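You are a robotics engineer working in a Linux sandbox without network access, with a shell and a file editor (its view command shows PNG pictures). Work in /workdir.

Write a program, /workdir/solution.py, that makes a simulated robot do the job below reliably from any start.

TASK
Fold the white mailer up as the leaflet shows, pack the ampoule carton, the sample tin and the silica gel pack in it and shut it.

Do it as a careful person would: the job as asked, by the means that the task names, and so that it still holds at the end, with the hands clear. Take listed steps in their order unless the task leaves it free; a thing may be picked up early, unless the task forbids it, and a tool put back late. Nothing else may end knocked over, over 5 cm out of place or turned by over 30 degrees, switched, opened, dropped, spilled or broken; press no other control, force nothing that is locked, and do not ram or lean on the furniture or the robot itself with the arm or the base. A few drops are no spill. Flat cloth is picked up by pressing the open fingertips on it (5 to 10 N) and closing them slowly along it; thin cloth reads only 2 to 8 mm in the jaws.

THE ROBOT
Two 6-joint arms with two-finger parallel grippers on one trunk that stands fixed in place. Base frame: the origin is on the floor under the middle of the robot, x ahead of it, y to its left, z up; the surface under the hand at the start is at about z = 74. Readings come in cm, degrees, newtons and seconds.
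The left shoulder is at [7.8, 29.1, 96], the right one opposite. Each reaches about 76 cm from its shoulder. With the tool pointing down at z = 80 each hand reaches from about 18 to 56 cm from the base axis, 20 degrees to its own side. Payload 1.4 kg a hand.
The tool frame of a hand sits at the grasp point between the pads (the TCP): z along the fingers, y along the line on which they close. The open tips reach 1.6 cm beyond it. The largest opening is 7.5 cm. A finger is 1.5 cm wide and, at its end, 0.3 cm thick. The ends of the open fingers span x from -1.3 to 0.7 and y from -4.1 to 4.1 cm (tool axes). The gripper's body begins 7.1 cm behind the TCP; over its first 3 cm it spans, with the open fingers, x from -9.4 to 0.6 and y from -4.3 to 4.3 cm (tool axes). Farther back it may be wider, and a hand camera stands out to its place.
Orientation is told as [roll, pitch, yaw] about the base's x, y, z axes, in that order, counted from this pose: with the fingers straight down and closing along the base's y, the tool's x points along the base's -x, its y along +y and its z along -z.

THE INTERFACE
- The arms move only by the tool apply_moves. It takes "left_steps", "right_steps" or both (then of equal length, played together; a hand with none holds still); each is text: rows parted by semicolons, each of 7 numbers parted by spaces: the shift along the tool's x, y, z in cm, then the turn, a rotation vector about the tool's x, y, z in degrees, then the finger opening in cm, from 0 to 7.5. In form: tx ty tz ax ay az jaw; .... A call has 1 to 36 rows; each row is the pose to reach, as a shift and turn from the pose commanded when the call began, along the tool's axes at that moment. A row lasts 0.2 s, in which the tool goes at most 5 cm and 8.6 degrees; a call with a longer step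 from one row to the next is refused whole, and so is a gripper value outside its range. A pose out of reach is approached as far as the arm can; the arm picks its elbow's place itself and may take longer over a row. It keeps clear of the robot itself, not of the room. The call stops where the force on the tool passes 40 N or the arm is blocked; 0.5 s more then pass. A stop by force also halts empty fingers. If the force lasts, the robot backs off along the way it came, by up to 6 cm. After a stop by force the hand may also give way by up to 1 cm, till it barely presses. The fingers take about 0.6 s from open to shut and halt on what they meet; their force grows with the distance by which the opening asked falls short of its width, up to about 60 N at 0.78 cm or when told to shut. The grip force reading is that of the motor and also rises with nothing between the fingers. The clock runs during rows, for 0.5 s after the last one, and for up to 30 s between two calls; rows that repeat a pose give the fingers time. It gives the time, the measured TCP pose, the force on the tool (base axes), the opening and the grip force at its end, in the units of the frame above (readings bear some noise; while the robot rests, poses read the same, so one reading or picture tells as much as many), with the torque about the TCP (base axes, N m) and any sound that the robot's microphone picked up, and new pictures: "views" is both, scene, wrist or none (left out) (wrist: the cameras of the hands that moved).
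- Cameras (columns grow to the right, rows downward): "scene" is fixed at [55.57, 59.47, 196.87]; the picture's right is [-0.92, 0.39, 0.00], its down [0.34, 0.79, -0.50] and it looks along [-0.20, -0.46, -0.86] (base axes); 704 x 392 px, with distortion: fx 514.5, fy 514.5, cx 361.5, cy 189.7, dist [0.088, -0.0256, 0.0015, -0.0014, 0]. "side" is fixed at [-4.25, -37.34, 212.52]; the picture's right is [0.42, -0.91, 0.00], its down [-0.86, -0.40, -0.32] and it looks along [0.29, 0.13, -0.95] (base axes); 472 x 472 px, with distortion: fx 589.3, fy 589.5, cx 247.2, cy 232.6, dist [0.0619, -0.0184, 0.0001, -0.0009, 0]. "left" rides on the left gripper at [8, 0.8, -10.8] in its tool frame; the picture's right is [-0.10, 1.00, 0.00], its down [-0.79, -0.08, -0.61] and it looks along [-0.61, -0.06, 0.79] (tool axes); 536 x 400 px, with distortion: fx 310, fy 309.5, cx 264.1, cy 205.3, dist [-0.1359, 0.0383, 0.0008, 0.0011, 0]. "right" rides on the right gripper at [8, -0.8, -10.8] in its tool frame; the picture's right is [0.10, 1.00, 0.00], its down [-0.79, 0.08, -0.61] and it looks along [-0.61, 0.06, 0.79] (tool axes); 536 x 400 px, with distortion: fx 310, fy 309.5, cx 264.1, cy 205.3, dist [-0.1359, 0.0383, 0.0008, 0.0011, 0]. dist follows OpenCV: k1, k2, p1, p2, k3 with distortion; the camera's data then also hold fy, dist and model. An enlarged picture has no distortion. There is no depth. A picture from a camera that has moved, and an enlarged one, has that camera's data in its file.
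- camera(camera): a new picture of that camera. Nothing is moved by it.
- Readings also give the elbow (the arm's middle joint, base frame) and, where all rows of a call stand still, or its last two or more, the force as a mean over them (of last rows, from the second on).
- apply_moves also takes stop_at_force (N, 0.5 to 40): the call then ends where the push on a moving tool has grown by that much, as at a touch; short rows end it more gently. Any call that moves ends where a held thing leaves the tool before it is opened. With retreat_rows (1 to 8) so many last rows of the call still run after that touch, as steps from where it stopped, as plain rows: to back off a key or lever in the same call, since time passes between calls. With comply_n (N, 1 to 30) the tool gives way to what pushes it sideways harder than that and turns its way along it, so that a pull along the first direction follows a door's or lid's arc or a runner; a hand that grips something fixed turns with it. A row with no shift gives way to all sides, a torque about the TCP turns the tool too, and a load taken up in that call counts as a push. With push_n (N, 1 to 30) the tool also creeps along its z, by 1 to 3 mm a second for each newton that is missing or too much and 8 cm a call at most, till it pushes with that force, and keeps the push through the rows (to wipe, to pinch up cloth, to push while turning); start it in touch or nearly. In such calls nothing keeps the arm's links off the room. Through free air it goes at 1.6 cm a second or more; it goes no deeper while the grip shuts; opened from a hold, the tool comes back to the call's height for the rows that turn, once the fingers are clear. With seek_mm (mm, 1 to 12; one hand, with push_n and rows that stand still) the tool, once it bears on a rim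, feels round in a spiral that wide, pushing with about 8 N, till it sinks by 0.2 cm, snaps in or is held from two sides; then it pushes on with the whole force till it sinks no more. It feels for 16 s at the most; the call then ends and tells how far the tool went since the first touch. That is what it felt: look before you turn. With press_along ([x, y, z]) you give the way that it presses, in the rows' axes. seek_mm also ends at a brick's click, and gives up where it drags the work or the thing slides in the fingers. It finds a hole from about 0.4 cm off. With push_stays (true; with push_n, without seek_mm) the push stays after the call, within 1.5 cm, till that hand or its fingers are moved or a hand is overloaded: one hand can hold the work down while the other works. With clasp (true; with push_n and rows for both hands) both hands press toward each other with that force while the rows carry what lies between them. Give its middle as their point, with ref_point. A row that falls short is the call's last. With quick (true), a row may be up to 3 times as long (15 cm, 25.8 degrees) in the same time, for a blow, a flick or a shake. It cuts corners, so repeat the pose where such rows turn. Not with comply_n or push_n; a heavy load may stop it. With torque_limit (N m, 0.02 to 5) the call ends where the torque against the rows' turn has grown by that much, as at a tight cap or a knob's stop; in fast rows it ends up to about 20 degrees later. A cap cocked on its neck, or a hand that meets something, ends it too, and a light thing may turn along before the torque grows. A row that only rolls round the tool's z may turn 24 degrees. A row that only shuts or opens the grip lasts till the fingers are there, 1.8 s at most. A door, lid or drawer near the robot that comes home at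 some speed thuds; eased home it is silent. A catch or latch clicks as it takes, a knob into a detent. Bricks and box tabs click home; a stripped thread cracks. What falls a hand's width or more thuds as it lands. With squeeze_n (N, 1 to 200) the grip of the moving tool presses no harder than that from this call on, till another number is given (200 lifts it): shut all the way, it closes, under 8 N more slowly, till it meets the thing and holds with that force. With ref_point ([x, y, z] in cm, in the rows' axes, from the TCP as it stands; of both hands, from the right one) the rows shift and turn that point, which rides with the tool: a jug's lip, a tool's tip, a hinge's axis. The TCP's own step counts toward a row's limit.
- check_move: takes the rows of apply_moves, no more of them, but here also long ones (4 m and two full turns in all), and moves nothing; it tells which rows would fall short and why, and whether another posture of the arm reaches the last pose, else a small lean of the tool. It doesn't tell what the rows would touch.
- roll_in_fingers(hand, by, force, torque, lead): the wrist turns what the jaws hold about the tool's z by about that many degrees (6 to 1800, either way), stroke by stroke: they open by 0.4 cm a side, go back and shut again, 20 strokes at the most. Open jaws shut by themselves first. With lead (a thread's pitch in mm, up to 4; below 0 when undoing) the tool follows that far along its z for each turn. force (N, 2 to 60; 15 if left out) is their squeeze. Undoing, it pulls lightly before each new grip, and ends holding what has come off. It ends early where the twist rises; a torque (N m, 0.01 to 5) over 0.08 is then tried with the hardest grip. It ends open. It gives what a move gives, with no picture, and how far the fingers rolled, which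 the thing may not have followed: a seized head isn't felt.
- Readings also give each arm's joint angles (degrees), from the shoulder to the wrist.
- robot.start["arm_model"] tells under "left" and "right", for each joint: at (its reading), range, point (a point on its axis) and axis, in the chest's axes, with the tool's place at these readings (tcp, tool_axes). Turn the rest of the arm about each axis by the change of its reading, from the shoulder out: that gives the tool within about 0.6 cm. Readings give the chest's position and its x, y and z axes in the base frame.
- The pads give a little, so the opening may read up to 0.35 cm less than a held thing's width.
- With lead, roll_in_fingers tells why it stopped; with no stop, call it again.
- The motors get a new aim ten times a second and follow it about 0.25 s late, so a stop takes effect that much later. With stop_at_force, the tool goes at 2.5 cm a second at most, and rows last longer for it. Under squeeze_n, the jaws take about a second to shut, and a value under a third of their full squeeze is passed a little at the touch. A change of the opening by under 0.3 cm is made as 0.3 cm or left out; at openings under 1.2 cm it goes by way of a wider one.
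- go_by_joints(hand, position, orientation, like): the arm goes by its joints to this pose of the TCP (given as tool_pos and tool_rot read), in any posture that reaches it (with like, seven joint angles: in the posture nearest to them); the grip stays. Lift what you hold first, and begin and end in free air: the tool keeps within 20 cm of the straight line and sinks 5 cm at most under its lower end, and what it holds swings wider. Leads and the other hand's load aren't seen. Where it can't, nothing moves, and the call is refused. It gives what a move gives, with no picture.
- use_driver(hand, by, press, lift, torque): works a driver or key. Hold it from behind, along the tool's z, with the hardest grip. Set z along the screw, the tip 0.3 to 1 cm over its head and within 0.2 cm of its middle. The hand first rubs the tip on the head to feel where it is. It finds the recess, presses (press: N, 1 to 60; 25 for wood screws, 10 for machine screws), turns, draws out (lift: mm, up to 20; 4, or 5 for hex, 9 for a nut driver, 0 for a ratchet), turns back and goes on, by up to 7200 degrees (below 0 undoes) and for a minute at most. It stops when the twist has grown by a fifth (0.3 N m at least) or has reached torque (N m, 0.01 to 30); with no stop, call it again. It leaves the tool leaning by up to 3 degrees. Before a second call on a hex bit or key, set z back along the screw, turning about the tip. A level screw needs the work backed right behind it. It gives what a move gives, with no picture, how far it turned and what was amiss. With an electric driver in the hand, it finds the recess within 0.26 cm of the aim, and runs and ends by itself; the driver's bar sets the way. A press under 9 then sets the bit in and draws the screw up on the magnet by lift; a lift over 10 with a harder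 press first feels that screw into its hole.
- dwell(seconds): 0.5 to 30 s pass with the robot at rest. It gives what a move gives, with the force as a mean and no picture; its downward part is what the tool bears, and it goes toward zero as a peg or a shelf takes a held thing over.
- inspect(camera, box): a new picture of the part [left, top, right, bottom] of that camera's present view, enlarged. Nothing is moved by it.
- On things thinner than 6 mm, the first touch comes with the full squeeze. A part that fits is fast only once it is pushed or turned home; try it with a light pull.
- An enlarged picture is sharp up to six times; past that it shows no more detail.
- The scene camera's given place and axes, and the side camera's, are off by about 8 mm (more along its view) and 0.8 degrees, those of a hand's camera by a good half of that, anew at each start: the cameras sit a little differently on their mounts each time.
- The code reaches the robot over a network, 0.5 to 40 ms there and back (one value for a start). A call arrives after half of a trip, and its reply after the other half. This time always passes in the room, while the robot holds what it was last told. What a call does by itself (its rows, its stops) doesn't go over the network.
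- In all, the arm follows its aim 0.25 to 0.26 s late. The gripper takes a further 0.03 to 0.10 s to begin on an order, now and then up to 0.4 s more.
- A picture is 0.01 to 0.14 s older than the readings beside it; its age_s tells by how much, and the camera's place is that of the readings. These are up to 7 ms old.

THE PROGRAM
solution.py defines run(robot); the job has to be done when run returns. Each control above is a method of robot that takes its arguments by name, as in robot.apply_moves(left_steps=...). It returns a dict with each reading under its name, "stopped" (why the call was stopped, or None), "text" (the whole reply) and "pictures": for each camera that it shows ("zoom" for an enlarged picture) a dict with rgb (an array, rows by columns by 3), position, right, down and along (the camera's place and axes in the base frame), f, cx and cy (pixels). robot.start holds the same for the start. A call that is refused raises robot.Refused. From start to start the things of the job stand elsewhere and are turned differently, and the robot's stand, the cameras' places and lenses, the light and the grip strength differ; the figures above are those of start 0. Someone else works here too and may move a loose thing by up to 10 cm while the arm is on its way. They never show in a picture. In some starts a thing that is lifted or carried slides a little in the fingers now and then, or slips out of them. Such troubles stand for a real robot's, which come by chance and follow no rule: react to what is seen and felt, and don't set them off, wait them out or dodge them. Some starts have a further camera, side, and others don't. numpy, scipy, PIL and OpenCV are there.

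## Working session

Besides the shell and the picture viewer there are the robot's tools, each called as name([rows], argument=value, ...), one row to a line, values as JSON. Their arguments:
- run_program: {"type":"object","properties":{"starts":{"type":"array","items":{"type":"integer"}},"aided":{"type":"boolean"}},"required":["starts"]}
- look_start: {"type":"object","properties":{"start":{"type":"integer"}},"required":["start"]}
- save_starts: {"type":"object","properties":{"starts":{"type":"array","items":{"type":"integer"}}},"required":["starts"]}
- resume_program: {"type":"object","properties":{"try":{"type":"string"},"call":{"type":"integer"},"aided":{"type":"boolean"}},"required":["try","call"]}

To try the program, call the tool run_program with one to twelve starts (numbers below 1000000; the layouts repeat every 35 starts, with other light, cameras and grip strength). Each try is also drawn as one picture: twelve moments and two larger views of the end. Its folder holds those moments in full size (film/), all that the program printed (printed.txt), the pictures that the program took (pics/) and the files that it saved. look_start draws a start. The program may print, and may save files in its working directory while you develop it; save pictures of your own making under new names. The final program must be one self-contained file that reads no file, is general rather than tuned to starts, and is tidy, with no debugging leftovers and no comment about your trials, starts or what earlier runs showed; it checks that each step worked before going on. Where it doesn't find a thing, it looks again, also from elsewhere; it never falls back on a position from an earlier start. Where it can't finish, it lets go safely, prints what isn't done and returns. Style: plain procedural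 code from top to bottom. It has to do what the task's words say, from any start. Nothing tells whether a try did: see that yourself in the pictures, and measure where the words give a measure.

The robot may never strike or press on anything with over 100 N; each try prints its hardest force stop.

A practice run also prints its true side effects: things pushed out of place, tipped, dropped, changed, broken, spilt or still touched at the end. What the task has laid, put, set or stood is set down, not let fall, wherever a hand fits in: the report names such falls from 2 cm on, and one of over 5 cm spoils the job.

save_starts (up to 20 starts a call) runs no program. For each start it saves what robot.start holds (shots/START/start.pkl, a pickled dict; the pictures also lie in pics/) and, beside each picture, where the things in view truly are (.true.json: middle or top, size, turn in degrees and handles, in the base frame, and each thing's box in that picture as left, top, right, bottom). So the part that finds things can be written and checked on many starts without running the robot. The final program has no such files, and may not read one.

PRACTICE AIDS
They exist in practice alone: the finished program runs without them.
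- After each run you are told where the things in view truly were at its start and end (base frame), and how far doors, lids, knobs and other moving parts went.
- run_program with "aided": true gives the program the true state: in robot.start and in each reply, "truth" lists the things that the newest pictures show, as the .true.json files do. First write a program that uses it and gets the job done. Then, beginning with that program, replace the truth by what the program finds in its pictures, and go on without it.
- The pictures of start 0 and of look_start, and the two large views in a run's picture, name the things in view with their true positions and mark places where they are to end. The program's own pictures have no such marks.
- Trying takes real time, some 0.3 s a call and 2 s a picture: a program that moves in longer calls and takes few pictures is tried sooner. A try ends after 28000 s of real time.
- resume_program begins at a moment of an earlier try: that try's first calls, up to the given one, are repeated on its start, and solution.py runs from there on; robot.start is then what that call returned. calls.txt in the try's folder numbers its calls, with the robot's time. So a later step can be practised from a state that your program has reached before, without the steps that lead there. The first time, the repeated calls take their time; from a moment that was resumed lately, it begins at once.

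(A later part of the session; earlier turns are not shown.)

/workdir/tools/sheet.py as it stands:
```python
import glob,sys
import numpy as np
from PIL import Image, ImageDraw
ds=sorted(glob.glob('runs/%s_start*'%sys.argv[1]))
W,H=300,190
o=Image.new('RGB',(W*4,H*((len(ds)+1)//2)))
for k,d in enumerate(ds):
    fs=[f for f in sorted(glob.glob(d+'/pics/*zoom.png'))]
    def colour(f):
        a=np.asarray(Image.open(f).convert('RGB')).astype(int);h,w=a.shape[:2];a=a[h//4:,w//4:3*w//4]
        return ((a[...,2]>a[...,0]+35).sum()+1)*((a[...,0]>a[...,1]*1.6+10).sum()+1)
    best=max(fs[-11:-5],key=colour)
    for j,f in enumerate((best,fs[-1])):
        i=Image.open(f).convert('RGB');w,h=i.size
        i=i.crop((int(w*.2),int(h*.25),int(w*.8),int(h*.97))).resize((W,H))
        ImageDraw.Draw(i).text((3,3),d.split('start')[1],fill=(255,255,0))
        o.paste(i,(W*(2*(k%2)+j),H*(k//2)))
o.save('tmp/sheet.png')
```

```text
truly, parts that move: white mailer right front ear turns from 90 (shut) to 0 (open) degrees: -0 at the start, -76.6 to 156.7 on the way, 89.5 at the end; white mailer front wall turns from 90 (shut) to 0 (open) degrees: -0 at the start, -0 to 160.9 on the way, 89.2 at the end; white mailer right outer wall turns from 90 (shut) to 0 (open) degrees: -0 at the start, -0 to 91.2 on the way, 89.6 at the end; white mailer right wall top turns from 90 (shut) to 0 (open) degrees: 0 at the start, -0.1 to 99.2 on the way, 80.6 at the end; white mailer right inner wall turns from 90 (shut) to 0 (open) degrees: 0 at the start, 0 to 109.5 on the way, 98.6 at the end; white mailer right back ear turns from 90 (shut) to 0 (open) degrees: 0 at the start, -78.9 to 150.3 on the way, 89.5 at the end; white mailer back wall turns from 90 (shut) to 0 (open) degrees: -0 at the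 start, -0.5 to 161.7 on the way, 91.1 at the end; white mailer left front ear turns from 90 (shut) to 0 (open) degrees: -0 at the start, -76.6 to 153.2 on the way, 89.5 at the end
The mailer is folded, packed and shut.

start 2023: the program ran to its end; ended at 858 s after 577 calls; force stops 0; side effects: none; picture: runs/139_start2023/film.png
truly, at the start (base frame, cm): white mailer middle [31.4, 2.5, 74.1], turned -76.0 degrees; ampoule carton middle [46.4, 31.9, 74.8], turned 29.0 degrees; white mailer inside top [31.8, 2.6, 74.3], turned -76.0 degrees; sample tin middle [26.0, 43.7, 74.8], turned 58.0 degrees; silica gel pack middle [29.6, -37.2, 74.8], turned -76.0 degrees; white mailer right outer wall middle [34.4, -9.8, 74.1], turned to -0.0 degrees (shut 90.0, open 0.0); white mailer right wall top middle [35.3, -13.2, 74.1], turned to 0.0 degrees (shut 90.0, open 0.0); white mailer right front ear middle [25.4, -10.9, 74.1], turned to -0.0 degrees (shut 90.0, open 0.0); white mailer right inner wall middle [36.1, -16.7, 74.1], turned to 0.0 degrees (shut 90.0, open 0.0); white mailer right back ear middle [42.9, -6.7, 74.1], turned to 0.0 degrees (shut 90.0, open 0.0); white mailer left inner wall middle [26.8, 21.6, 74.1], turned to 0.0 degrees (shut 90.0, open 0.0); white mailer left wall top middle [27.6, 18.2, 74.1], turned to 0.0 degrees (shut 90.0, open 0.0); white mailer front wall middle [22.6, 0.3, 74.1], turned to 0.0 degrees (shut 90.0, open 0.0); white mailer left outer wall middle [28.5, 14.7, 74.1], turned to -0.0 degrees (shut 90.0, open 0.0); white mailer back wall middle [40.3, 4.7, 74.1], turned to -0.0 degrees (shut 90.0, open 0.0); white mailer left back ear middle [37.5, 15.9, 74.1], turned to 0.0 degrees (shut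 90.0, open 0.0)
truly, at the end (base frame, cm): white mailer middle [35.3, 1.3, 74.1], turned -92.0 degrees; ampoule carton middle [35.7, 0.0, 75.1], turned -1.0 degrees; white mailer inside top [35.7, 1.2, 74.3], turned -92.0 degrees; sample tin middle [35.6, 4.8, 75.1], turned -95.0 degrees; silica gel pack middle [35.3, -4.3, 75.1], turned -2.0 degrees; white mailer left wall top middle [35.7, 10.3, 80.7], turned to 81.6 degrees (shut 90.0, open 0.0); white mailer right wall top middle [34.9, -7.8, 80.7], turned to 80.7 degrees (shut 90.0, open 0.0); white mailer left front ear middle [32.4, 10.4, 77.3], turned to 89.5 degrees (shut 90.0, open 0.0); white mailer left outer wall middle [35.7, 10.6, 77.4], turned to 89.6 degrees (shut 90.0, open 0.0); white mailer right front ear middle [31.6, -7.6, 77.3], turned to 89.5 degrees (shut 90.0, open 0.0); white mailer left lid wing middle [35.7, 9.3, 78.0], turned to 92.5 degrees (shut 90.0, open 0.0); white mailer left inner wall middle [35.7, 9.9, 77.6], turned to 97.7 degrees (shut 90.0, open 0.0); white mailer right outer wall middle [34.9, -8.1, 77.4], turned to 89.6 degrees (shut 90.0, open 0.0); white mailer right lid wing middle [35.0, -6.9, 78.0], turned to 90.7 degrees (shut 90.0, open 0.0); white mailer right inner wall middle [35.0, -7.4, 77.6], turned to 98.6 degrees (shut 90.0, open 0.0); white mailer left back ear middle [38.9, 10.1, 77.2], turned to 89.5 degrees (shut 90.0, open 0.0)
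truly, parts that move: white mailer right outer wall turns from 90 (shut) to 0 (open) degrees: -0 at the start, -0 to 90.4 on the way, 89.6 at the end; white mailer right wall top turns from 90 (shut) to 0 (open) degrees: 0 at the start, 0 to 99.3 on the way, 80.7 at the end; white mailer right front ear turns from 90 (shut) to 0 (open) degrees: -0 at the start, -77.5 to 154 on the way, 89.5 at the end; white mailer right inner wall turns from 90 (shut) to 0 (open) degrees: 0 at the start, 0 to 110.5 on the way, 98.6 at the end; white mailer right back ear turns from 90 (shut) to 0 (open) degrees: 0 at the start, -78.2 to 147.9 on the way, 89.5 at the end; white mailer left inner wall turns from 90 (shut) to 0 (open) degrees: 0 at the start, -0.1 to 107.9 on the way, 97.7 at the end; white mailer left wall top turns from 90 (shut) to 0 (open) degrees: 0 at the start, 0 to 98.9 on the way, 81.6 at the end; white mailer front wall turns from 90 (shut) to 0 (open) degrees: 0 at the start, 0 to 161.2 on the way, 89.2 at the end
The mailer is folded, packed and shut.

start 2024: the program ran to its end; ended at 857 s after 578 calls; force stops 0; side effects: none; picture: runs/139_start2024/film.png
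truly, at the start (base frame, cm): white mailer middle [38.7, -4.4, 74.1], turned -44.0 degrees; ampoule carton middle [35.1, 46.0, 74.8], turned -86.0 degrees; white mailer inside top [39.0, -4.2, 74.3], turned -44.0 degrees; sample tin middle [29.4, 21.6, 74.8], turned -115.0 degrees; silica gel pack middle [39.0, -30.4, 74.8], turned -142.0 degrees; white mailer front wall middle [32.3, -11.0, 74.1], turned to 0.0 degrees (shut 90.0, open 0.0); white mailer left front ear middle [24.1, -2.8, 74.1], turned to -0.0 degrees (shut 90.0, open 0.0); white mailer right front ear middle [40.8, -19.0, 74.1], turned to -0.0 degrees (shut 90.0, open 0.0); white mailer left outer wall middle [29.7, 4.3, 74.1], turned to -0.0 degrees (shut 90.0, open 0.0); white mailer right outer wall middle [47.7, -13.2, 74.1], turned to -0.0 degrees (shut 90.0, open 0.0); white mailer left inner wall middle [24.6, 9.3, 74.1], turned to 0.0 degrees (shut 90.0, open 0.0); white mailer left back ear middle [36.6, 10.1, 74.1], turned to 0.0 degrees (shut 90.0, open 0.0); white mailer left wall top middle [27.1, 6.8, 74.1], turned to 0.0 degrees (shut 90.0, open 0.0); white mailer back wall middle [45.1, 2.1, 74.1], turned to -0.0 degrees (shut 90.0, open 0.0); white mailer right wall top middle [50.3, -15.7, 74.1], turned to 0.0 degrees (shut 90.0, open 0.0); white mailer left lid wing middle [43.8, 16.0, 74.1], turned to 0.0 degrees (shut 90.0, open 0.0)
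truly, at the end (base frame, cm): white mailer middle [34.6, 3.0, 74.1], turned -89.0 degrees; ampoule carton middle [34.6, 2.0, 75.1], turned -179.0 degrees; white mailer inside top [35.0, 3.0, 74.3], turned -89.0 degrees; sample tin middle [34.4, 6.7, 75.1], turned 175.0 degrees; silica gel pack middle [34.8, -2.2, 75.1], turned 2.0 degrees; white mailer left wall top middle [34.4, 12.0, 80.7], turned to 81.2 degrees (shut 90.0, open 0.0); white mailer right wall top middle [34.7, -6.1, 80.7], turned to 80.9 degrees (shut 90.0, open 0.0); white mailer right front ear middle [31.4, -6.1, 77.3], turned to 89.5 degrees (shut 90.0, open 0.0); white mailer left outer wall middle [34.4, 12.3, 77.4], turned to 89.6 degrees (shut 90.0, open 0.0); white mailer left front ear middle [31.1, 11.9, 77.3], turned to 89.5 degrees (shut 90.0, open 0.0); white mailer right outer wall middle [34.7, -6.4, 77.4], turned to 89.6 degrees (shut 90.0, open 0.0); white mailer left lid wing middle [34.5, 11.2, 78.0], turned to 89.1 degrees (shut 90.0, open 0.0); white mailer left inner wall middle [34.4, 11.6, 77.6], turned to 98.1 degrees (shut 90.0, open 0.0); white mailer right lid wing middle [34.8, -5.2, 78.0], turned to 91.8 degrees (shut 90.0, open 0.0); white mailer right inner wall middle [34.7, -5.7, 77.6], turned to 98.4 degrees (shut 90.0, open 0.0); white mailer left back ear middle [37.6, 12.0, 77.2], turned to 89.5 degrees (shut 90.0, open 0.0)
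truly, parts that move: white mailer front wall turns from 90 (shut) to 0 (open) degrees: 0 at the start, 0 to 160.9 on the way, 89.2 at the end; white mailer left front ear turns from 90 (shut) to 0 (open) degrees: -0 at the start, -76.5 to 152 on the way, 89.5 at the end; white mailer right front ear turns from 90 (shut) to 0 (open) degrees: -0 at the start, -76.5 to 158.7 on the way, 89.5 at the end; white mailer left outer wall turns from 90 (shut) to 0 (open) degrees: -0 at the start, -0 to 90.4 on the way, 89.6 at the end; white mailer right outer wall turns from 90 (shut) to 0 (open) degrees: -0 at the start, -0 to 92.3 on the way, 89.6 at the end; white mailer left inner wall turns from 90 (shut) to 0 (open) degrees: 0 at the start, 0 to 108.5 on the way, 98.1 at the end; white mailer left back ear turns from 90 (shut) to 0 (open) degrees: 0 at the start, -75.3 to 147.5 on the way, 89.5 at the end; white mailer left wall top turns from 90 (shut) to 0 (open) degrees: 0 at the start, 0 to 99.2 on the way, 81.2 at the end
The mailer is folded, packed and shut.

start 2025: the program ran to its end; ended at 916 s after 614 calls; force stops 0; side effects: none; picture: runs/139_start2025/film.png
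truly, at the start (base frame, cm): white mailer middle [37.3, 1.3, 74.1], turned -44.0 degrees; ampoule carton middle [36.6, 30.4, 74.8], turned 97.0 degrees; white mailer inside top [37.5, 1.6, 74.3], turned -44.0 degrees; sample tin middle [49.7, 31.8, 74.8], turned -8.0 degrees; silica gel pack middle [27.9, -23.0, 74.8], turned 62.0 degrees; white mailer front wall middle [30.9, -5.3, 74.1], turned to 0.0 degrees (shut 90.0, open 0.0); white mailer left lid wing middle [42.2, 21.8, 74.1], turned to 0.0 degrees (shut 90.0, open 0.0); white mailer left back ear middle [35.1, 15.9, 74.1], turned to 0.0 degrees (shut 90.0, open 0.0); white mailer right front ear middle [39.4, -13.2, 74.1], turned to -0.0 degrees (shut 90.0, open 0.0); white mailer left front ear middle [22.6, 2.9, 74.1], turned to -0.0 degrees (shut 90.0, open 0.0); white mailer left wall top middle [25.6, 12.5, 74.1], turned to -0.0 degrees (shut 90.0, open 0.0); white mailer left outer wall middle [28.2, 10.0, 74.1], turned to -0.0 degrees (shut 90.0, open 0.0); white mailer right outer wall middle [46.4, -7.4, 74.1], turned to -0.0 degrees (shut 90.0, open 0.0); white mailer left inner wall middle [23.0, 15.0, 74.1], turned to -0.0 degrees (shut 90.0, open 0.0); white mailer lid middle [49.8, 14.4, 74.1], turned to -0.0 degrees (shut 90.0, open 0.0); white mailer back wall middle [43.6, 7.9, 74.1], turned to -0.0 degrees (shut 90.0, open 0.0)
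truly, at the end (base frame, cm): white mailer middle [34.5, -0.9, 74.1], turned -89.0 degrees; ampoule carton middle [34.9, -1.8, 75.1], turned -179.0 degrees; white mailer inside top [34.9, -0.9, 74.3], turned -89.0 degrees; silica gel pack middle [34.8, -6.1, 75.1], turned -179.0 degrees; white mailer left wall top middle [34.4, 8.2, 80.7], turned to 82.6 degrees (shut 90.0, open 0.0); white mailer right wall top middle [34.6, -9.9, 80.7], turned to 81.5 degrees (shut 90.0, open 0.0); white mailer left outer wall middle [34.4, 8.5, 77.4], turned to 89.6 degrees (shut 90.0, open 0.0); white mailer left front ear middle [31.1, 8.1, 77.3], turned to 89.5 degrees (shut 90.0, open 0.0); white mailer right front ear middle [31.3, -9.9, 77.3], turned to 89.5 degrees (shut 90.0, open 0.0); white mailer left lid wing middle [34.5, 7.4, 78.0], turned to 89.2 degrees (shut 90.0, open 0.0); white mailer left inner wall middle [34.4, 7.8, 77.5], turned to 96.7 degrees (shut 90.0, open 0.0); white mailer right outer wall middle [34.6, -10.2, 77.4], turned to 89.6 degrees (shut 90.0, open 0.0); white mailer right lid wing middle [34.7, -9.0, 78.0], turned to 90.8 degrees (shut 90.0, open 0.0); white mailer right inner wall middle [34.6, -9.5, 77.6], turned to 97.8 degrees (shut 90.0, open 0.0); white mailer left back ear middle [37.6, 8.2, 77.2], turned to 89.5 degrees (shut 90.0, open 0.0); white mailer right back ear middle [37.8, -9.8, 77.2], turned to 89.5 degrees (shut 90.0, open 0.0)
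truly, parts that move: white mailer front wall turns from 90 (shut) to 0 (open) degrees: 0 at the start, 0 to 161.1 on the way, 89.2 at the end; white mailer left lid wing turns from 90 (shut) to 0 (open) degrees: 0 at the start, 0 to 172 on the way, 89.2 at the end; white mailer left back ear turns from 90 (shut) to 0 (open) degrees: 0 at the start, -75.5 to 150.5 on the way, 89.5 at the end; white mailer right front ear turns from 90 (shut) to 0 (open) degrees: -0 at the start, -77.1 to 157.3 on the way, 89.5 at the end; white mailer left front ear turns from 90 (shut) to 0 (open) degrees: -0 at the start, -77.1 to 154.8 on the way, 89.5 at the end; white mailer left wall top turns from 90 (shut) to 0 (open) degrees: -0 at the start, -0 to 99.2 on the way, 82.6 at the end; white mailer left outer wall turns from 90 (shut) to 0 (open) degrees: -0 at the start, -0.2 to 90.4 on the way, 89.6 at the end; white mailer right outer wall turns from 90 (shut) to 0 (open) degrees: -0 at the start, -0 to 91.3 on the way, 89.6 at the end
The mailer is folded, packed and shut.

start 2026: the program ran to its end; ended at 926 s after 620 calls; force stops 0; side effects: none; picture: runs/139_start2026/film.png
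truly, at the start (base frame, cm): white mailer middle [44.2, 3.8, 74.1], turned -101.0 degrees; ampoule carton middle [26.9, 33.2, 74.8], turned -34.0 degrees; white mailer inside top [44.6, 3.7, 74.3], turned -101.0 degrees; sample tin middle [49.0, 33.1, 74.8], turned 151.0 degrees; silica gel pack middle [26.3, -10.4, 74.8], turned -43.0 degrees; white mailer right front ear middle [33.2, -6.0, 74.1], turned to -0.0 degrees (shut 90.0, open 0.0); white mailer front wall middle [35.2, 5.5, 74.1], turned to 0.0 degrees (shut 90.0, open 0.0); white mailer right outer wall middle [41.8, -8.6, 74.1], turned to -0.0 degrees (shut 90.0, open 0.0); white mailer right wall top middle [41.2, -12.1, 74.1], turned to 0.0 degrees (shut 90.0, open 0.0); white mailer right inner wall middle [40.5, -15.6, 74.1], turned to 0.0 degrees (shut 90.0, open 0.0); white mailer left front ear middle [37.4, 16.9, 74.1], turned to -0.0 degrees (shut 90.0, open 0.0); white mailer right back ear middle [50.9, -9.3, 74.1], turned to 0.0 degrees (shut 90.0, open 0.0); white mailer left inner wall middle [47.8, 23.2, 74.1], turned to 0.0 degrees (shut 90.0, open 0.0); white mailer left wall top middle [47.1, 19.7, 74.1], turned to 0.0 degrees (shut 90.0, open 0.0); white mailer left outer wall middle [46.5, 16.2, 74.1], turned to -0.0 degrees (shut 90.0, open 0.0); white mailer back wall middle [53.2, 2.1, 74.1], turned to -0.0 degrees (shut 90.0, open 0.0)
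truly, at the end (base frame, cm): white mailer middle [33.8, 2.9, 74.1], turned -90.0 degrees; ampoule carton middle [34.0, 1.8, 75.1], turned 1.0 degrees; white mailer inside top [34.2, 2.9, 74.3], turned -90.0 degrees; sample tin middle [33.8, 6.4, 75.1], turned 38.0 degrees; silica gel pack middle [33.9, -2.3, 75.1], turned 1.0 degrees; white mailer left wall top middle [33.8, 11.9, 80.7], turned to 82.9 degrees (shut 90.0, open 0.0); white mailer right wall top middle [33.8, -6.1, 80.7], turned to 82.5 degrees (shut 90.0, open 0.0); white mailer left front ear middle [30.5, 11.9, 77.3], turned to 89.5 degrees (shut 90.0, open 0.0); white mailer left outer wall middle [33.8, 12.3, 77.4], turned to 89.6 degrees (shut 90.0, open 0.0); white mailer left lid wing middle [33.9, 11.1, 78.0], turned to 89.7 degrees (shut 90.0, open 0.0); white mailer left inner wall middle [33.8, 11.5, 77.5], turned to 96.4 degrees (shut 90.0, open 0.0); white mailer right front ear middle [30.4, -6.1, 77.3], turned to 89.5 degrees (shut 90.0, open 0.0); white mailer right outer wall middle [33.8, -6.4, 77.4], turned to 89.6 degrees (shut 90.0, open 0.0); white mailer right lid wing middle [33.8, -5.3, 78.0], turned to 90.6 degrees (shut 90.0, open 0.0); white mailer right inner wall middle [33.8, -5.7, 77.5], turned to 96.8 degrees (shut 90.0, open 0.0); white mailer left back ear middle [37.0, 11.9, 77.2], turned to 89.5 degrees (shut 90.0, open 0.0)
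truly, parts that move: white mailer right front ear turns from 90 (shut) to 0 (open) degrees: -0 at the start, -76.2 to 156.7 on the way, 89.5 at the end; white mailer front wall turns from 90 (shut) to 0 (open) degrees: 0 at the start, 0 to 160.8 on the way, 89.2 at the end; white mailer right outer wall turns from 90 (shut) to 0 (open) degrees: -0 at the start, -0 to 90.6 on the way, 89.6 at the end; white mailer right wall top turns from 90 (shut) to 0 (open) degrees: 0 at the start, 0 to 99 on the way, 82.5 at the end; white mailer right inner wall turns from 90 (shut) to 0 (open) degrees: 0 at the start, 0 to 106.6 on the way, 96.8 at the end; white mailer left front ear turns from 90 (shut) to 0 (open) degrees: -0 at the start, -76.2 to 155.3 on the way, 89.5 at the end; white mailer right back ear turns from 90 (shut) to 0 (open) degrees: 0 at the start, -78.9 to 148.8 on the way, 89.5 at the end; white mailer left inner wall turns from 90 (shut) to 0 (open) degrees: 0 at the start, 0 to 104.8 on the way, 96.4 at the end
packing the tin: stopped in row 7 (left hand): the held thing left the tool; the commanded pose is now the measured one
The mailer is folded, packed and shut.

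start 2027: the program ran to its end; ended at 882 s after 577 calls; force stops 0; side effects: none; picture: runs/139_start2027/film.png
truly, at the start (base frame, cm): white mailer middle [46.0, 14.5, 74.1], turned -62.0 degrees; ampoule carton middle [37.4, 48.8, 74.8], turned -89.0 degrees; white mailer inside top [46.4, 14.7, 74.3], turned -62.0 degrees; sample tin middle [53.5, 40.1, 74.8], turned 93.0 degrees; silica gel pack middle [43.2, -20.6, 74.8], turned 103.0 degrees; white mailer front wall middle [38.0, 10.2, 74.1], turned to 0.0 degrees (shut 90.0, open 0.0); white mailer left inner wall middle [36.8, 31.9, 74.1], turned to 0.0 degrees (shut 90.0, open 0.0); white mailer left wall top middle [38.4, 28.8, 74.1], turned to 0.0 degrees (shut 90.0, open 0.0); white mailer right front ear middle [43.6, 0.0, 74.1], turned to -0.0 degrees (shut 90.0, open 0.0); white mailer left front ear middle [32.6, 20.5, 74.1], turned to -0.0 degrees (shut 90.0, open 0.0); white mailer left outer wall middle [40.1, 25.6, 74.1], turned to -0.0 degrees (shut 90.0, open 0.0); white mailer left back ear middle [48.5, 29.0, 74.1], turned to 0.0 degrees (shut 90.0, open 0.0); white mailer right outer wall middle [52.0, 3.4, 74.1], turned to -0.0 degrees (shut 90.0, open 0.0); white mailer right wall top middle [53.7, 0.2, 74.1], turned to 0.0 degrees (shut 90.0, open 0.0); white mailer right inner wall middle [55.3, -2.9, 74.1], turned to 0.0 degrees (shut 90.0, open 0.0); white mailer back wall middle [54.1, 18.8, 74.1], turned to -0.0 degrees (shut 90.0, open 0.0)
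truly, at the end (base frame, cm): white mailer middle [36.1, 3.1, 74.1], turned -91.0 degrees; ampoule carton middle [36.5, 2.2, 75.1], turned -179.0 degrees; sample tin middle [36.2, 6.8, 75.1], turned -17.0 degrees; white mailer left wall top middle [36.2, 12.1, 80.7], turned to 80.8 degrees (shut 90.0, open 0.0); white mailer right wall top middle [36.0, -5.9, 80.7], turned to 81.6 degrees (shut 90.0, open 0.0); white mailer left outer wall middle [36.2, 12.4, 77.4], turned to 89.6 degrees (shut 90.0, open 0.0); white mailer left front ear middle [32.9, 12.1, 77.3], turned to 89.5 degrees (shut 90.0, open 0.0); white mailer right outer wall middle [36.0, -6.3, 77.4], turned to 89.6 degrees (shut 90.0, open 0.0); white mailer left lid wing middle [36.3, 11.3, 78.0], turned to 89.1 degrees (shut 90.0, open 0.0); white mailer left inner wall middle [36.2, 11.7, 77.6], turned to 98.4 degrees (shut 90.0, open 0.0); white mailer right lid wing middle [36.1, -5.1, 78.0], turned to 91.3 degrees (shut 90.0, open 0.0); white mailer right inner wall middle [36.0, -5.6, 77.6], turned to 97.7 degrees (shut 90.0, open 0.0); white mailer left back ear middle [39.4, 12.1, 77.2], turned to 89.5 degrees (shut 90.0, open 0.0); white mailer lid middle [36.1, 3.1, 80.4], turned to 91.2 degrees (shut 90.0, open 0.0); white mailer front wall middle [30.2, 3.1, 77.4], turned to 89.2 degrees (shut 90.0, open 0.0); white mailer tuck flap middle [30.5, 3.1, 77.3], turned to 88.4 degrees (shut 90.0, open 0.0)
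truly, parts that move: white mailer front wall turns from 90 (shut) to 0 (open) degrees: 0 at the start, 0 to 161 on the way, 89.2 at the end; white mailer left inner wall turns from 90 (shut) to 0 (open) degrees: 0 at the start, -0.1 to 108.2 on the way, 98.4 at the end; white mailer left wall top turns from 90 (shut) to 0 (open) degrees: 0 at the start, -0.1 to 99.2 on the way, 80.8 at the end; white mailer right front ear turns from 90 (shut) to 0 (open) degrees: -0 at the start, -76.7 to 156 on the way, 89.5 at the end; white mailer left front ear turns from 90 (shut) to 0 (open) degrees: -0 at the start, -76.7 to 151.3 on the way, 89.5 at the end; white mailer left outer wall turns from 90 (shut) to 0 (open) degrees: -0 at the start, -0.6 to 90.4 on the way, 89.6 at the end; white mailer left back ear turns from 90 (shut) to 0 (open) degrees: 0 at the start, -75.6 to 152.6 on the way, 89.5 at the end; white mailer right outer wall turns from 90 (shut) to 0 (open) degrees: -0 at the start, -0 to 92.6 on the way, 89.6 at the end
The mailer is folded, packed and shut.

start 2028: the program ran to its end; ended at 885 s after 587 calls; force stops 0; side effects: none; picture: runs/139_start2028/film.png
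truly, at the start (base frame, cm): white mailer middle [42.4, -9.6, 74.1], turned -77.0 degrees; ampoule carton middle [39.5, 29.0, 74.8], turned 124.0 degrees; white mailer inside top [42.8, -9.5, 74.3], turned -77.0 degrees; sample tin middle [34.0, 19.9, 74.8], turned -68.0 degrees; silica gel pack middle [50.1, -42.6, 74.8], turned 103.0 degrees; white mailer left inner wall middle [38.0, 9.6, 74.1], turned to 0.0 degrees (shut 90.0, open 0.0); white mailer left wall top middle [38.8, 6.2, 74.1], turned to 0.0 degrees (shut 90.0, open 0.0); white mailer left front ear middle [31.0, -0.3, 74.1], turned to -0.0 degrees (shut 90.0, open 0.0); white mailer left outer wall middle [39.6, 2.7, 74.1], turned to -0.0 degrees (shut 90.0, open 0.0); white mailer right front ear middle [36.2, -23.0, 74.1], turned to -0.0 degrees (shut 90.0, open 0.0); white mailer front wall middle [33.5, -11.6, 74.1], turned to 0.0 degrees (shut 90.0, open 0.0); white mailer right outer wall middle [45.2, -21.9, 74.1], turned to -0.0 degrees (shut 90.0, open 0.0); white mailer left back ear middle [48.6, 3.7, 74.1], turned to 0.0 degrees (shut 90.0, open 0.0); white mailer right wall top middle [46.0, -25.4, 74.1], turned to 0.0 degrees (shut 90.0, open 0.0); white mailer right inner wall middle [46.8, -28.8, 74.1], turned to 0.0 degrees (shut 90.0, open 0.0); white mailer right back ear middle [53.8, -19.0, 74.1], turned to 0.0 degrees (shut 90.0, open 0.0)
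truly, at the end (base frame, cm): white mailer middle [34.5, -0.5, 74.1], turned -90.0 degrees; ampoule carton middle [34.4, -1.7, 75.1], turned -179.0 degrees; white mailer inside top [34.9, -0.5, 74.3], turned -90.0 degrees; sample tin middle [34.7, 3.1, 75.1], turned -137.0 degrees; silica gel pack middle [34.7, -5.9, 75.1], turned -179.0 degrees; white mailer left wall top middle [34.4, 8.5, 80.7], turned to 81.4 degrees (shut 90.0, open 0.0); white mailer right wall top middle [34.6, -9.6, 80.7], turned to 81.8 degrees (shut 90.0, open 0.0); white mailer left outer wall middle [34.4, 8.8, 77.4], turned to 89.6 degrees (shut 90.0, open 0.0); white mailer left front ear middle [31.1, 8.4, 77.3], turned to 89.5 degrees (shut 90.0, open 0.0); white mailer right front ear middle [31.3, -9.6, 77.3], turned to 89.5 degrees (shut 90.0, open 0.0); white mailer left lid wing middle [34.5, 7.7, 78.0], turned to 90.0 degrees (shut 90.0, open 0.0); white mailer left inner wall middle [34.4, 8.1, 77.6], turned to 97.9 degrees (shut 90.0, open 0.0); white mailer right outer wall middle [34.6, -9.9, 77.4], turned to 89.6 degrees (shut 90.0, open 0.0); white mailer right lid wing middle [34.6, -8.7, 78.0], turned to 90.6 degrees (shut 90.0, open 0.0); white mailer right inner wall middle [34.6, -9.2, 77.5], turned to 97.5 degrees (shut 90.0, open 0.0); white mailer left back ear middle [37.6, 8.5, 77.2], turned to 89.5 degrees (shut 90.0, open 0.0)
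truly, parts that move: white mailer left inner wall turns from 90 (shut) to 0 (open) degrees: 0 at the start, -0.1 to 109.2 on the way, 97.9 at the end; white mailer left wall top turns from 90 (shut) to 0 (open) degrees: 0 at the start, -0.2 to 99 on the way, 81.4 at the end; white mailer left front ear turns from 90 (shut) to 0 (open) degrees: -0 at the start, -77.3 to 151 on the way, 89.5 at the end; white mailer left outer wall turns from 90 (shut) to 0 (open) degrees: -0 at the start, -0.5 to 90.4 on the way, 89.6 at the end; white mailer right front ear turns from 90 (shut) to 0 (open) degrees: -0 at the start, -77.3 to 155.1 on the way, 89.5 at the end; white mailer front wall turns from 90 (shut) to 0 (open) degrees: 0 at the start, 0 to 161.2 on the way, 89.2 at the end; white mailer right outer wall turns from 90 (shut) to 0 (open) degrees: -0 at the start, -0 to 91.2 on the way, 89.6 at the end; white mailer left back ear turns from 90 (shut) to 0 (open) degrees: 0 at the start, -78.2 to 152.4 on the way, 89.5 at the end
The mailer is folded, packed and shut.

start 2029: the program ran to its end; ended at 895 s after 600 calls; force stops 0; side effects: none; picture: runs/139_start2029/film.png
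truly, at the start (base frame, cm): white mailer middle [30.7, -6.6, 74.1], turned -102.0 degrees; ampoule carton middle [58.4, 9.2, 74.8], turned 164.0 degrees; white mailer inside top [31.1, -6.6, 74.3], turned -102.0 degrees; sample tin middle [50.8, 27.5, 74.8], turned -59.0 degrees; silica gel pack middle [34.2, -35.2, 74.8], turned 8.0 degrees; white mailer right back ear middle [37.2, -19.8, 74.1], turned to 0.0 degrees (shut 90.0, open 0.0); white mailer left wall top middle [33.9, 9.3, 74.1], turned to 0.0 degrees (shut 90.0, open 0.0); white mailer left inner wall middle [34.6, 12.7, 74.1], turned to 0.0 degrees (shut 90.0, open 0.0); white mailer left outer wall middle [33.2, 5.8, 74.1], turned to -0.0 degrees (shut 90.0, open 0.0); white mailer right outer wall middle [28.2, -18.9, 74.1], turned to -0.0 degrees (shut 90.0, open 0.0); white mailer left front ear middle [24.2, 6.6, 74.1], turned to -0.0 degrees (shut 90.0, open 0.0); white mailer back wall middle [39.7, -8.4, 74.1], turned to -0.0 degrees (shut 90.0, open 0.0); white mailer right wall top middle [27.5, -22.4, 74.1], turned to 0.0 degrees (shut 90.0, open 0.0); white mailer right lid wing middle [46.4, -20.6, 74.1], turned to 0.0 degrees (shut 90.0, open 0.0); white mailer left back ear middle [41.9, 3.0, 74.1], turned to 0.0 degrees (shut 90.0, open 0.0); white mailer right inner wall middle [26.8, -25.9, 74.1], turned to 0.0 degrees (shut 90.0, open 0.0)
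truly, at the end (base frame, cm): white mailer middle [36.9, 0.6, 74.1], turned -88.0 degrees; ampoule carton middle [37.3, -0.1, 75.1], turned -179.0 degrees; white mailer inside top [37.3, 0.7, 74.3], turned -88.0 degrees; sample tin middle [37.1, 4.6, 75.1], turned -147.0 degrees; silica gel pack middle [37.3, -4.4, 75.1], turned -177.0 degrees; white mailer left wall top middle [36.7, 9.7, 80.7], turned to 82.5 degrees (shut 90.0, open 0.0); white mailer right wall top middle [37.2, -8.4, 80.7], turned to 81.3 degrees (shut 90.0, open 0.0); white mailer left front ear middle [33.4, 9.6, 77.3], turned to 89.5 degrees (shut 90.0, open 0.0); white mailer left outer wall middle [36.6, 10.0, 77.4], turned to 89.6 degrees (shut 90.0, open 0.0); white mailer right front ear middle [33.9, -8.5, 77.3], turned to 89.5 degrees (shut 90.0, open 0.0); white mailer left lid wing middle [36.8, 8.9, 78.0], turned to 89.1 degrees (shut 90.0, open 0.0); white mailer left inner wall middle [36.7, 9.3, 77.5], turned to 96.9 degrees (shut 90.0, open 0.0); white mailer right outer wall middle [37.2, -8.7, 77.4], turned to 89.6 degrees (shut 90.0, open 0.0); white mailer right lid wing middle [37.3, -7.5, 78.0], turned to 91.2 degrees (shut 90.0, open 0.0); white mailer right inner wall middle [37.2, -8.0, 77.6], turned to 98.0 degrees (shut 90.0, open 0.0); white mailer left back ear middle [39.9, 9.8, 77.2], turned to 89.5 degrees (shut 90.0, open 0.0)
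truly, parts that move: white mailer right back ear turns from 90 (shut) to 0 (open) degrees: 0 at the start, -78.3 to 152.1 on the way, 89.5 at the end; white mailer left wall top turns from 90 (shut) to 0 (open) degrees: 0 at the start, -0.2 to 99.1 on the way, 82.5 at the end; white mailer left inner wall turns from 90 (shut) to 0 (open) degrees: 0 at the start, -0.1 to 105.5 on the way, 96.9 at the end; white mailer left outer wall turns from 90 (shut) to 0 (open) degrees: -0 at the start, -0.1 to 90.4 on the way, 89.6 at the end; white mailer right outer wall turns from 90 (shut) to 0 (open) degrees: -0 at the start, -0 to 91.7 on the way, 89.6 at the end; white mailer left front ear turns from 90 (shut) to 0 (open) degrees: -0 at the start, -75.7 to 150.9 on the way, 89.5 at the end; white mailer back wall turns from 90 (shut) to 0 (open) degrees: -0 at the start, -0.4 to 161.4 on the way, 91.1 at the end; white mailer right wall top turns from 90 (shut) to 0 (open) degrees: 0 at the start, 0 to 99.2 on the way, 81.3 at the end
The mailer is folded, packed and shut.

start 2030: the program ran to its end; ended at 885 s after 594 calls; force stops 0; side effects: none; picture: runs/139_start2030/film.png
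truly, at the start (base frame, cm): white mailer middle [37.6, 0.4, 74.1], turned -152.0 degrees; ampoule carton middle [34.7, 27.9, 74.8], turned -133.0 degrees; white mailer inside top [37.8, 0.0, 74.3], turned -152.0 degrees; sample tin middle [55.9, 26.4, 74.8], turned 60.0 degrees; silica gel pack middle [29.2, -33.9, 74.8], turned 155.0 degrees; white mailer right back ear middle [31.5, -13.0, 74.1], turned to 0.0 degrees (shut 90.0, open 0.0); white mailer right outer wall middle [26.5, -5.5, 74.1], turned to -0.0 degrees (shut 90.0, open 0.0); white mailer right wall top middle [23.3, -7.1, 74.1], turned to -0.0 degrees (shut 90.0, open 0.0); white mailer right lid wing middle [36.7, -20.7, 74.1], turned to 0.0 degrees (shut 90.0, open 0.0); white mailer back wall middle [41.9, -7.7, 74.1], turned to -0.0 degrees (shut 90.0, open 0.0); white mailer right inner wall middle [20.2, -8.8, 74.1], turned to -0.0 degrees (shut 90.0, open 0.0); white mailer lid middle [46.1, -15.7, 74.1], turned to -0.0 degrees (shut 90.0, open 0.0); white mailer right front ear middle [23.2, 3.0, 74.1], turned to -0.0 degrees (shut 90.0, open 0.0); white mailer front wall middle [33.4, 8.5, 74.1], turned to 0.0 degrees (shut 90.0, open 0.0); white mailer tuck flap middle [50.1, -23.3, 74.1], turned to -0.0 degrees (shut 90.0, open 0.0); white mailer left back ear middle [52.1, -2.2, 74.1], turned to 0.0 degrees (shut 90.0, open 0.0)
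truly, at the end (base frame, cm): white mailer middle [36.1, 0.1, 74.1], turned -90.0 degrees; ampoule carton middle [36.3, -1.0, 75.1], turned -178.0 degrees; white mailer inside top [36.5, 0.1, 74.3], turned -90.0 degrees; sample tin middle [36.2, 3.7, 75.1], turned -31.0 degrees; white mailer left wall top middle [36.1, 9.1, 80.7], turned to 81.0 degrees (shut 90.0, open 0.0); white mailer right wall top middle [36.2, -9.0, 80.7], turned to 81.0 degrees (shut 90.0, open 0.0); white mailer left outer wall middle [36.1, 9.4, 77.4], turned to 89.6 degrees (shut 90.0, open 0.0); white mailer left front ear middle [32.8, 9.1, 77.3], turned to 89.5 degrees (shut 90.0, open 0.0); white mailer right front ear middle [32.9, -9.0, 77.3], turned to 89.5 degrees (shut 90.0, open 0.0); white mailer left lid wing middle [36.2, 8.3, 78.0], turned to 89.9 degrees (shut 90.0, open 0.0); white mailer left inner wall middle [36.1, 8.7, 77.6], turned to 98.3 degrees (shut 90.0, open 0.0); white mailer right outer wall middle [36.2, -9.3, 77.4], turned to 89.6 degrees (shut 90.0, open 0.0); white mailer right lid wing middle [36.2, -8.1, 78.0], turned to 90.7 degrees (shut 90.0, open 0.0); white mailer right inner wall middle [36.2, -8.6, 77.6], turned to 98.2 degrees (shut 90.0, open 0.0); white mailer left back ear middle [39.3, 9.1, 77.2], turned to 89.5 degrees (shut 90.0, open 0.0); white mailer right back ear middle [39.4, -8.9, 77.2], turned to 89.5 degrees (shut 90.0, open 0.0)
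truly, parts that move: white mailer right back ear turns from 90 (shut) to 0 (open) degrees: 0 at the start, -78.5 to 149 on the way, 89.5 at the end; white mailer right outer wall turns from 90 (shut) to 0 (open) degrees: -0 at the start, -0 to 90.4 on the way, 89.6 at the end; white mailer right wall top turns from 90 (shut) to 0 (open) degrees: -0 at the start, -0 to 98.8 on the way, 81 at the end; white mailer right lid wing turns from 90 (shut) to 0 (open) degrees: 0 at the start, -0.6 to 172 on the way, 90.7 at the end; white mailer back wall turns from 90 (shut) to 0 (open) degrees: -0 at the start, -0.4 to 161.4 on the way, 91.1 at the end; white mailer right inner wall turns from 90 (shut) to 0 (open) degrees: -0 at the start, -0 to 110.9 on the way, 98.2 at the end; white mailer lid turns from 90 (shut) to 0 (open) degrees: -0 at the start, -71.5 to 91.2 on the way, 91.2 at the end; white mailer right front ear turns from 90 (shut) to 0 (open) degrees: -0 at the start, -74.7 to 157.8 on the way, 89.5 at the end
The mailer is folded, packed and shut.

start 2031: the program ran to its end; ended at 871 s after 574 calls; force stops 0; side effects: none; picture: runs/139_start2031/film.png
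truly, at the start (base frame, cm): white mailer middle [36.1, -10.2, 74.1], turned -78.0 degrees; ampoule carton middle [46.9, 23.2, 74.8], turned -1.0 degrees; white mailer inside top [36.5, -10.1, 74.3], turned -78.0 degrees; sample tin middle [59.8, 26.1, 74.8], turned -101.0 degrees; silica gel pack middle [54.1, -26.4, 74.8], turned -64.0 degrees; white mailer right inner wall middle [40.2, -29.5, 74.1], turned to 0.0 degrees (shut 90.0, open 0.0); white mailer right front ear middle [29.7, -23.5, 74.1], turned to -0.0 degrees (shut 90.0, open 0.0); white mailer right wall top middle [39.5, -26.0, 74.1], turned to 0.0 degrees (shut 90.0, open 0.0); white mailer right outer wall middle [38.7, -22.5, 74.1], turned to -0.0 degrees (shut 90.0, open 0.0); white mailer front wall middle [27.1, -12.1, 74.1], turned to 0.0 degrees (shut 90.0, open 0.0); white mailer right back ear middle [47.3, -19.6, 74.1], turned to 0.0 degrees (shut 90.0, open 0.0)
truly, at the end (base frame, cm): white mailer middle [36.7, 1.2, 74.1], turned -89.0 degrees; ampoule carton middle [37.0, 0.4, 75.1], turned 1.0 degrees; white mailer inside top [37.1, 1.2, 74.3], turned -89.0 degrees; sample tin middle [36.8, 4.9, 75.1], turned 168.0 degrees; silica gel pack middle [37.2, -4.1, 75.1], turned 1.0 degrees; white mailer left wall top middle [36.6, 10.2, 80.7], turned to 81.4 degrees (shut 90.0, open 0.0); white mailer right wall top middle [36.8, -7.8, 80.7], turned to 82.6 degrees (shut 90.0, open 0.0); white mailer left front ear middle [33.3, 10.2, 77.3], turned to 89.5 degrees (shut 90.0, open 0.0); white mailer left outer wall middle [36.6, 10.5, 77.4], turned to 89.6 degrees (shut 90.0, open 0.0); white mailer left lid wing middle [36.7, 9.4, 78.0], turned to 89.1 degrees (shut 90.0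, open 0.0); white mailer left inner wall middle [36.6, 9.8, 77.6], turned to 97.9 degrees (shut 90.0, open 0.0); white mailer right front ear middle [33.5, -7.9, 77.3], turned to 89.5 degrees (shut 90.0, open 0.0); white mailer right outer wall middle [36.8, -8.2, 77.4], turned to 89.6 degrees (shut 90.0, open 0.0); white mailer right lid wing middle [36.9, -6.9, 78.0], turned to 91.4 degrees (shut 90.0, open 0.0); white mailer right inner wall middle [36.8, -7.4, 77.5], turned to 96.7 degrees (shut 90.0, open 0.0); white mailer left back ear middle [39.8, 10.2, 77.2], turned to 89.5 degrees (shut 90.0, open 0.0)
truly, parts that move: white mailer right inner wall turns from 90 (shut) to 0 (open) degrees: 0 at the start, 0 to 103.2 on the way, 96.7 at the end; white mailer right front ear turns from 90 (shut) to 0 (open) degrees: -0 at the start, -76.5 to 156.2 on the way, 89.5 at the end; white mailer right wall top turns from 90 (shut) to 0 (open) degrees: 0 at the start, 0 to 99.1 on the way, 82.6 at the end; white mailer right outer wall turns from 90 (shut) to 0 (open) degrees: -0 at the start, -0 to 91.4 on the way, 89.6 at the end; white mailer front wall turns from 90 (shut) to 0 (open) degrees: 0 at the start, 0 to 160.8 on the way, 89.2 at the end; white mailer right back ear turns from 90 (shut) to 0 (open) degrees: 0 at the start, -78.8 to 150.7 on the way, 89.5 at the end; white mailer left inner wall turns from 90 (shut) to 0 (open) degrees: 0 at the start, -0.1 to 109.2 on the way, 97.9 at the end; white mailer left wall top turns from 90 (shut) to 0 (open) degrees: 0 at the start, -0.3 to 98.9 on the way, 81.4 at the end
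The mailer is folded, packed and shut.
```

```bash
cd /workdir; sed -i 's/fs\[-11:-5\]/fs[-9:-5]/' tools/sheet.py; python3 tools/sheet.py 139; cmp solution.py tmp/final_138.py && cmp solution.py runs/139_start2020/solution.py && echo same
```

```text
same
```

View /workdir/tmp/sheet.png

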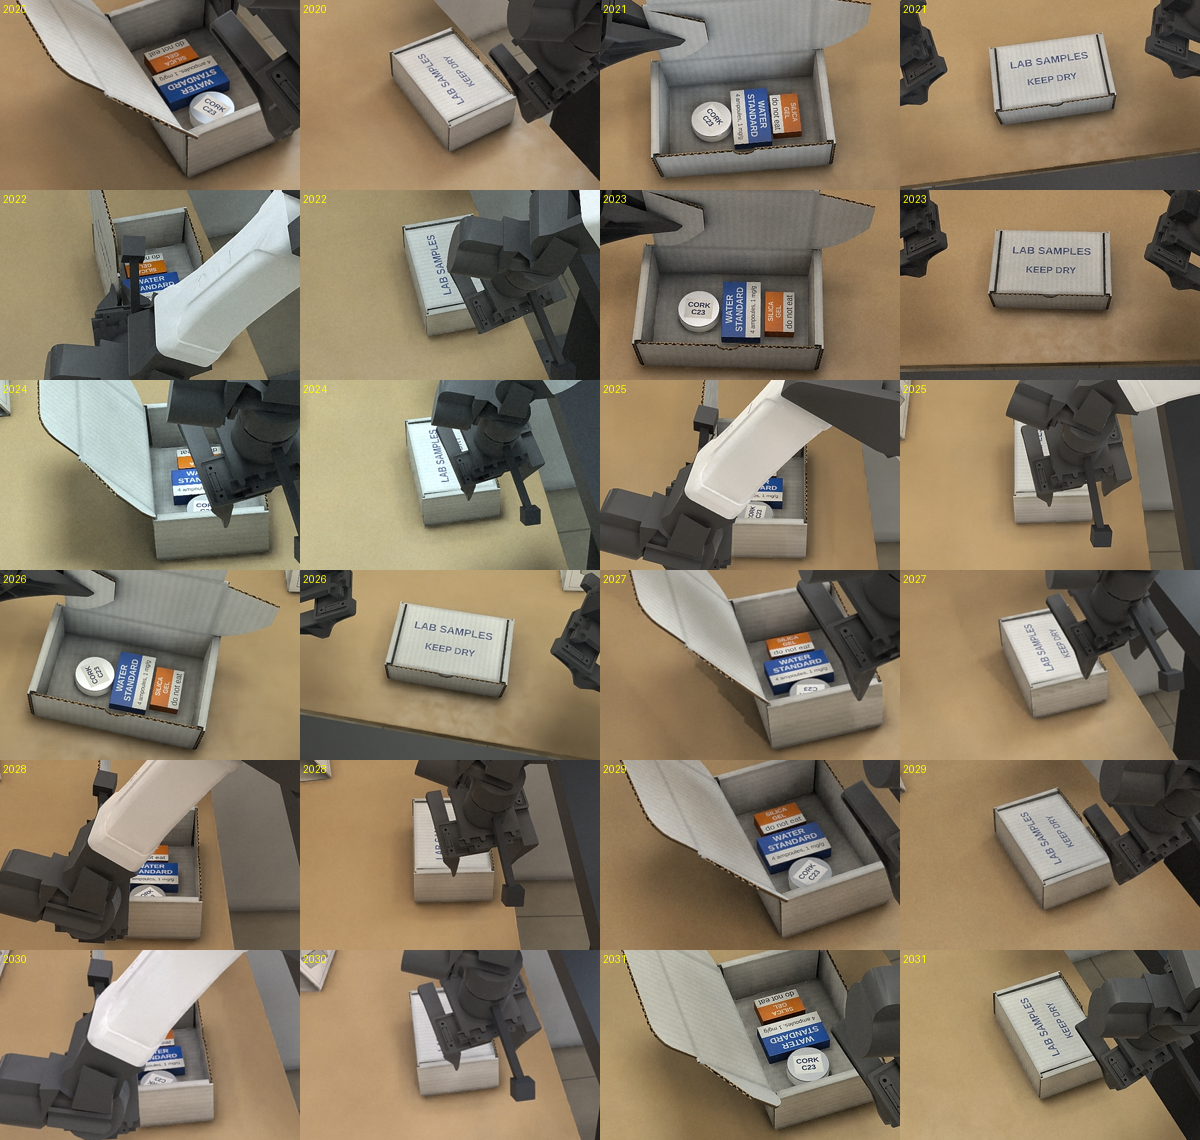

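```bash
cd /workdir && cmp solution.py tmp/final_138.py && echo identical && python3 -c "import ast;ast.parse(open('solution.py').read());print('parses')" && wc -l solution.py && grep -nE "open\(|pickle|truth|imread|np\.load|imwrite" solution.py; grep -nE "^(import|from) " solution.py
```

```text
identical
parses
2271 solution.py
4:import re
6:import cv2
7:import numpy as np
8:from scipy.ndimage import map_coordinates, maximum_filter, uniform_filter
9:from scipy.spatial.transform import Rotation
```

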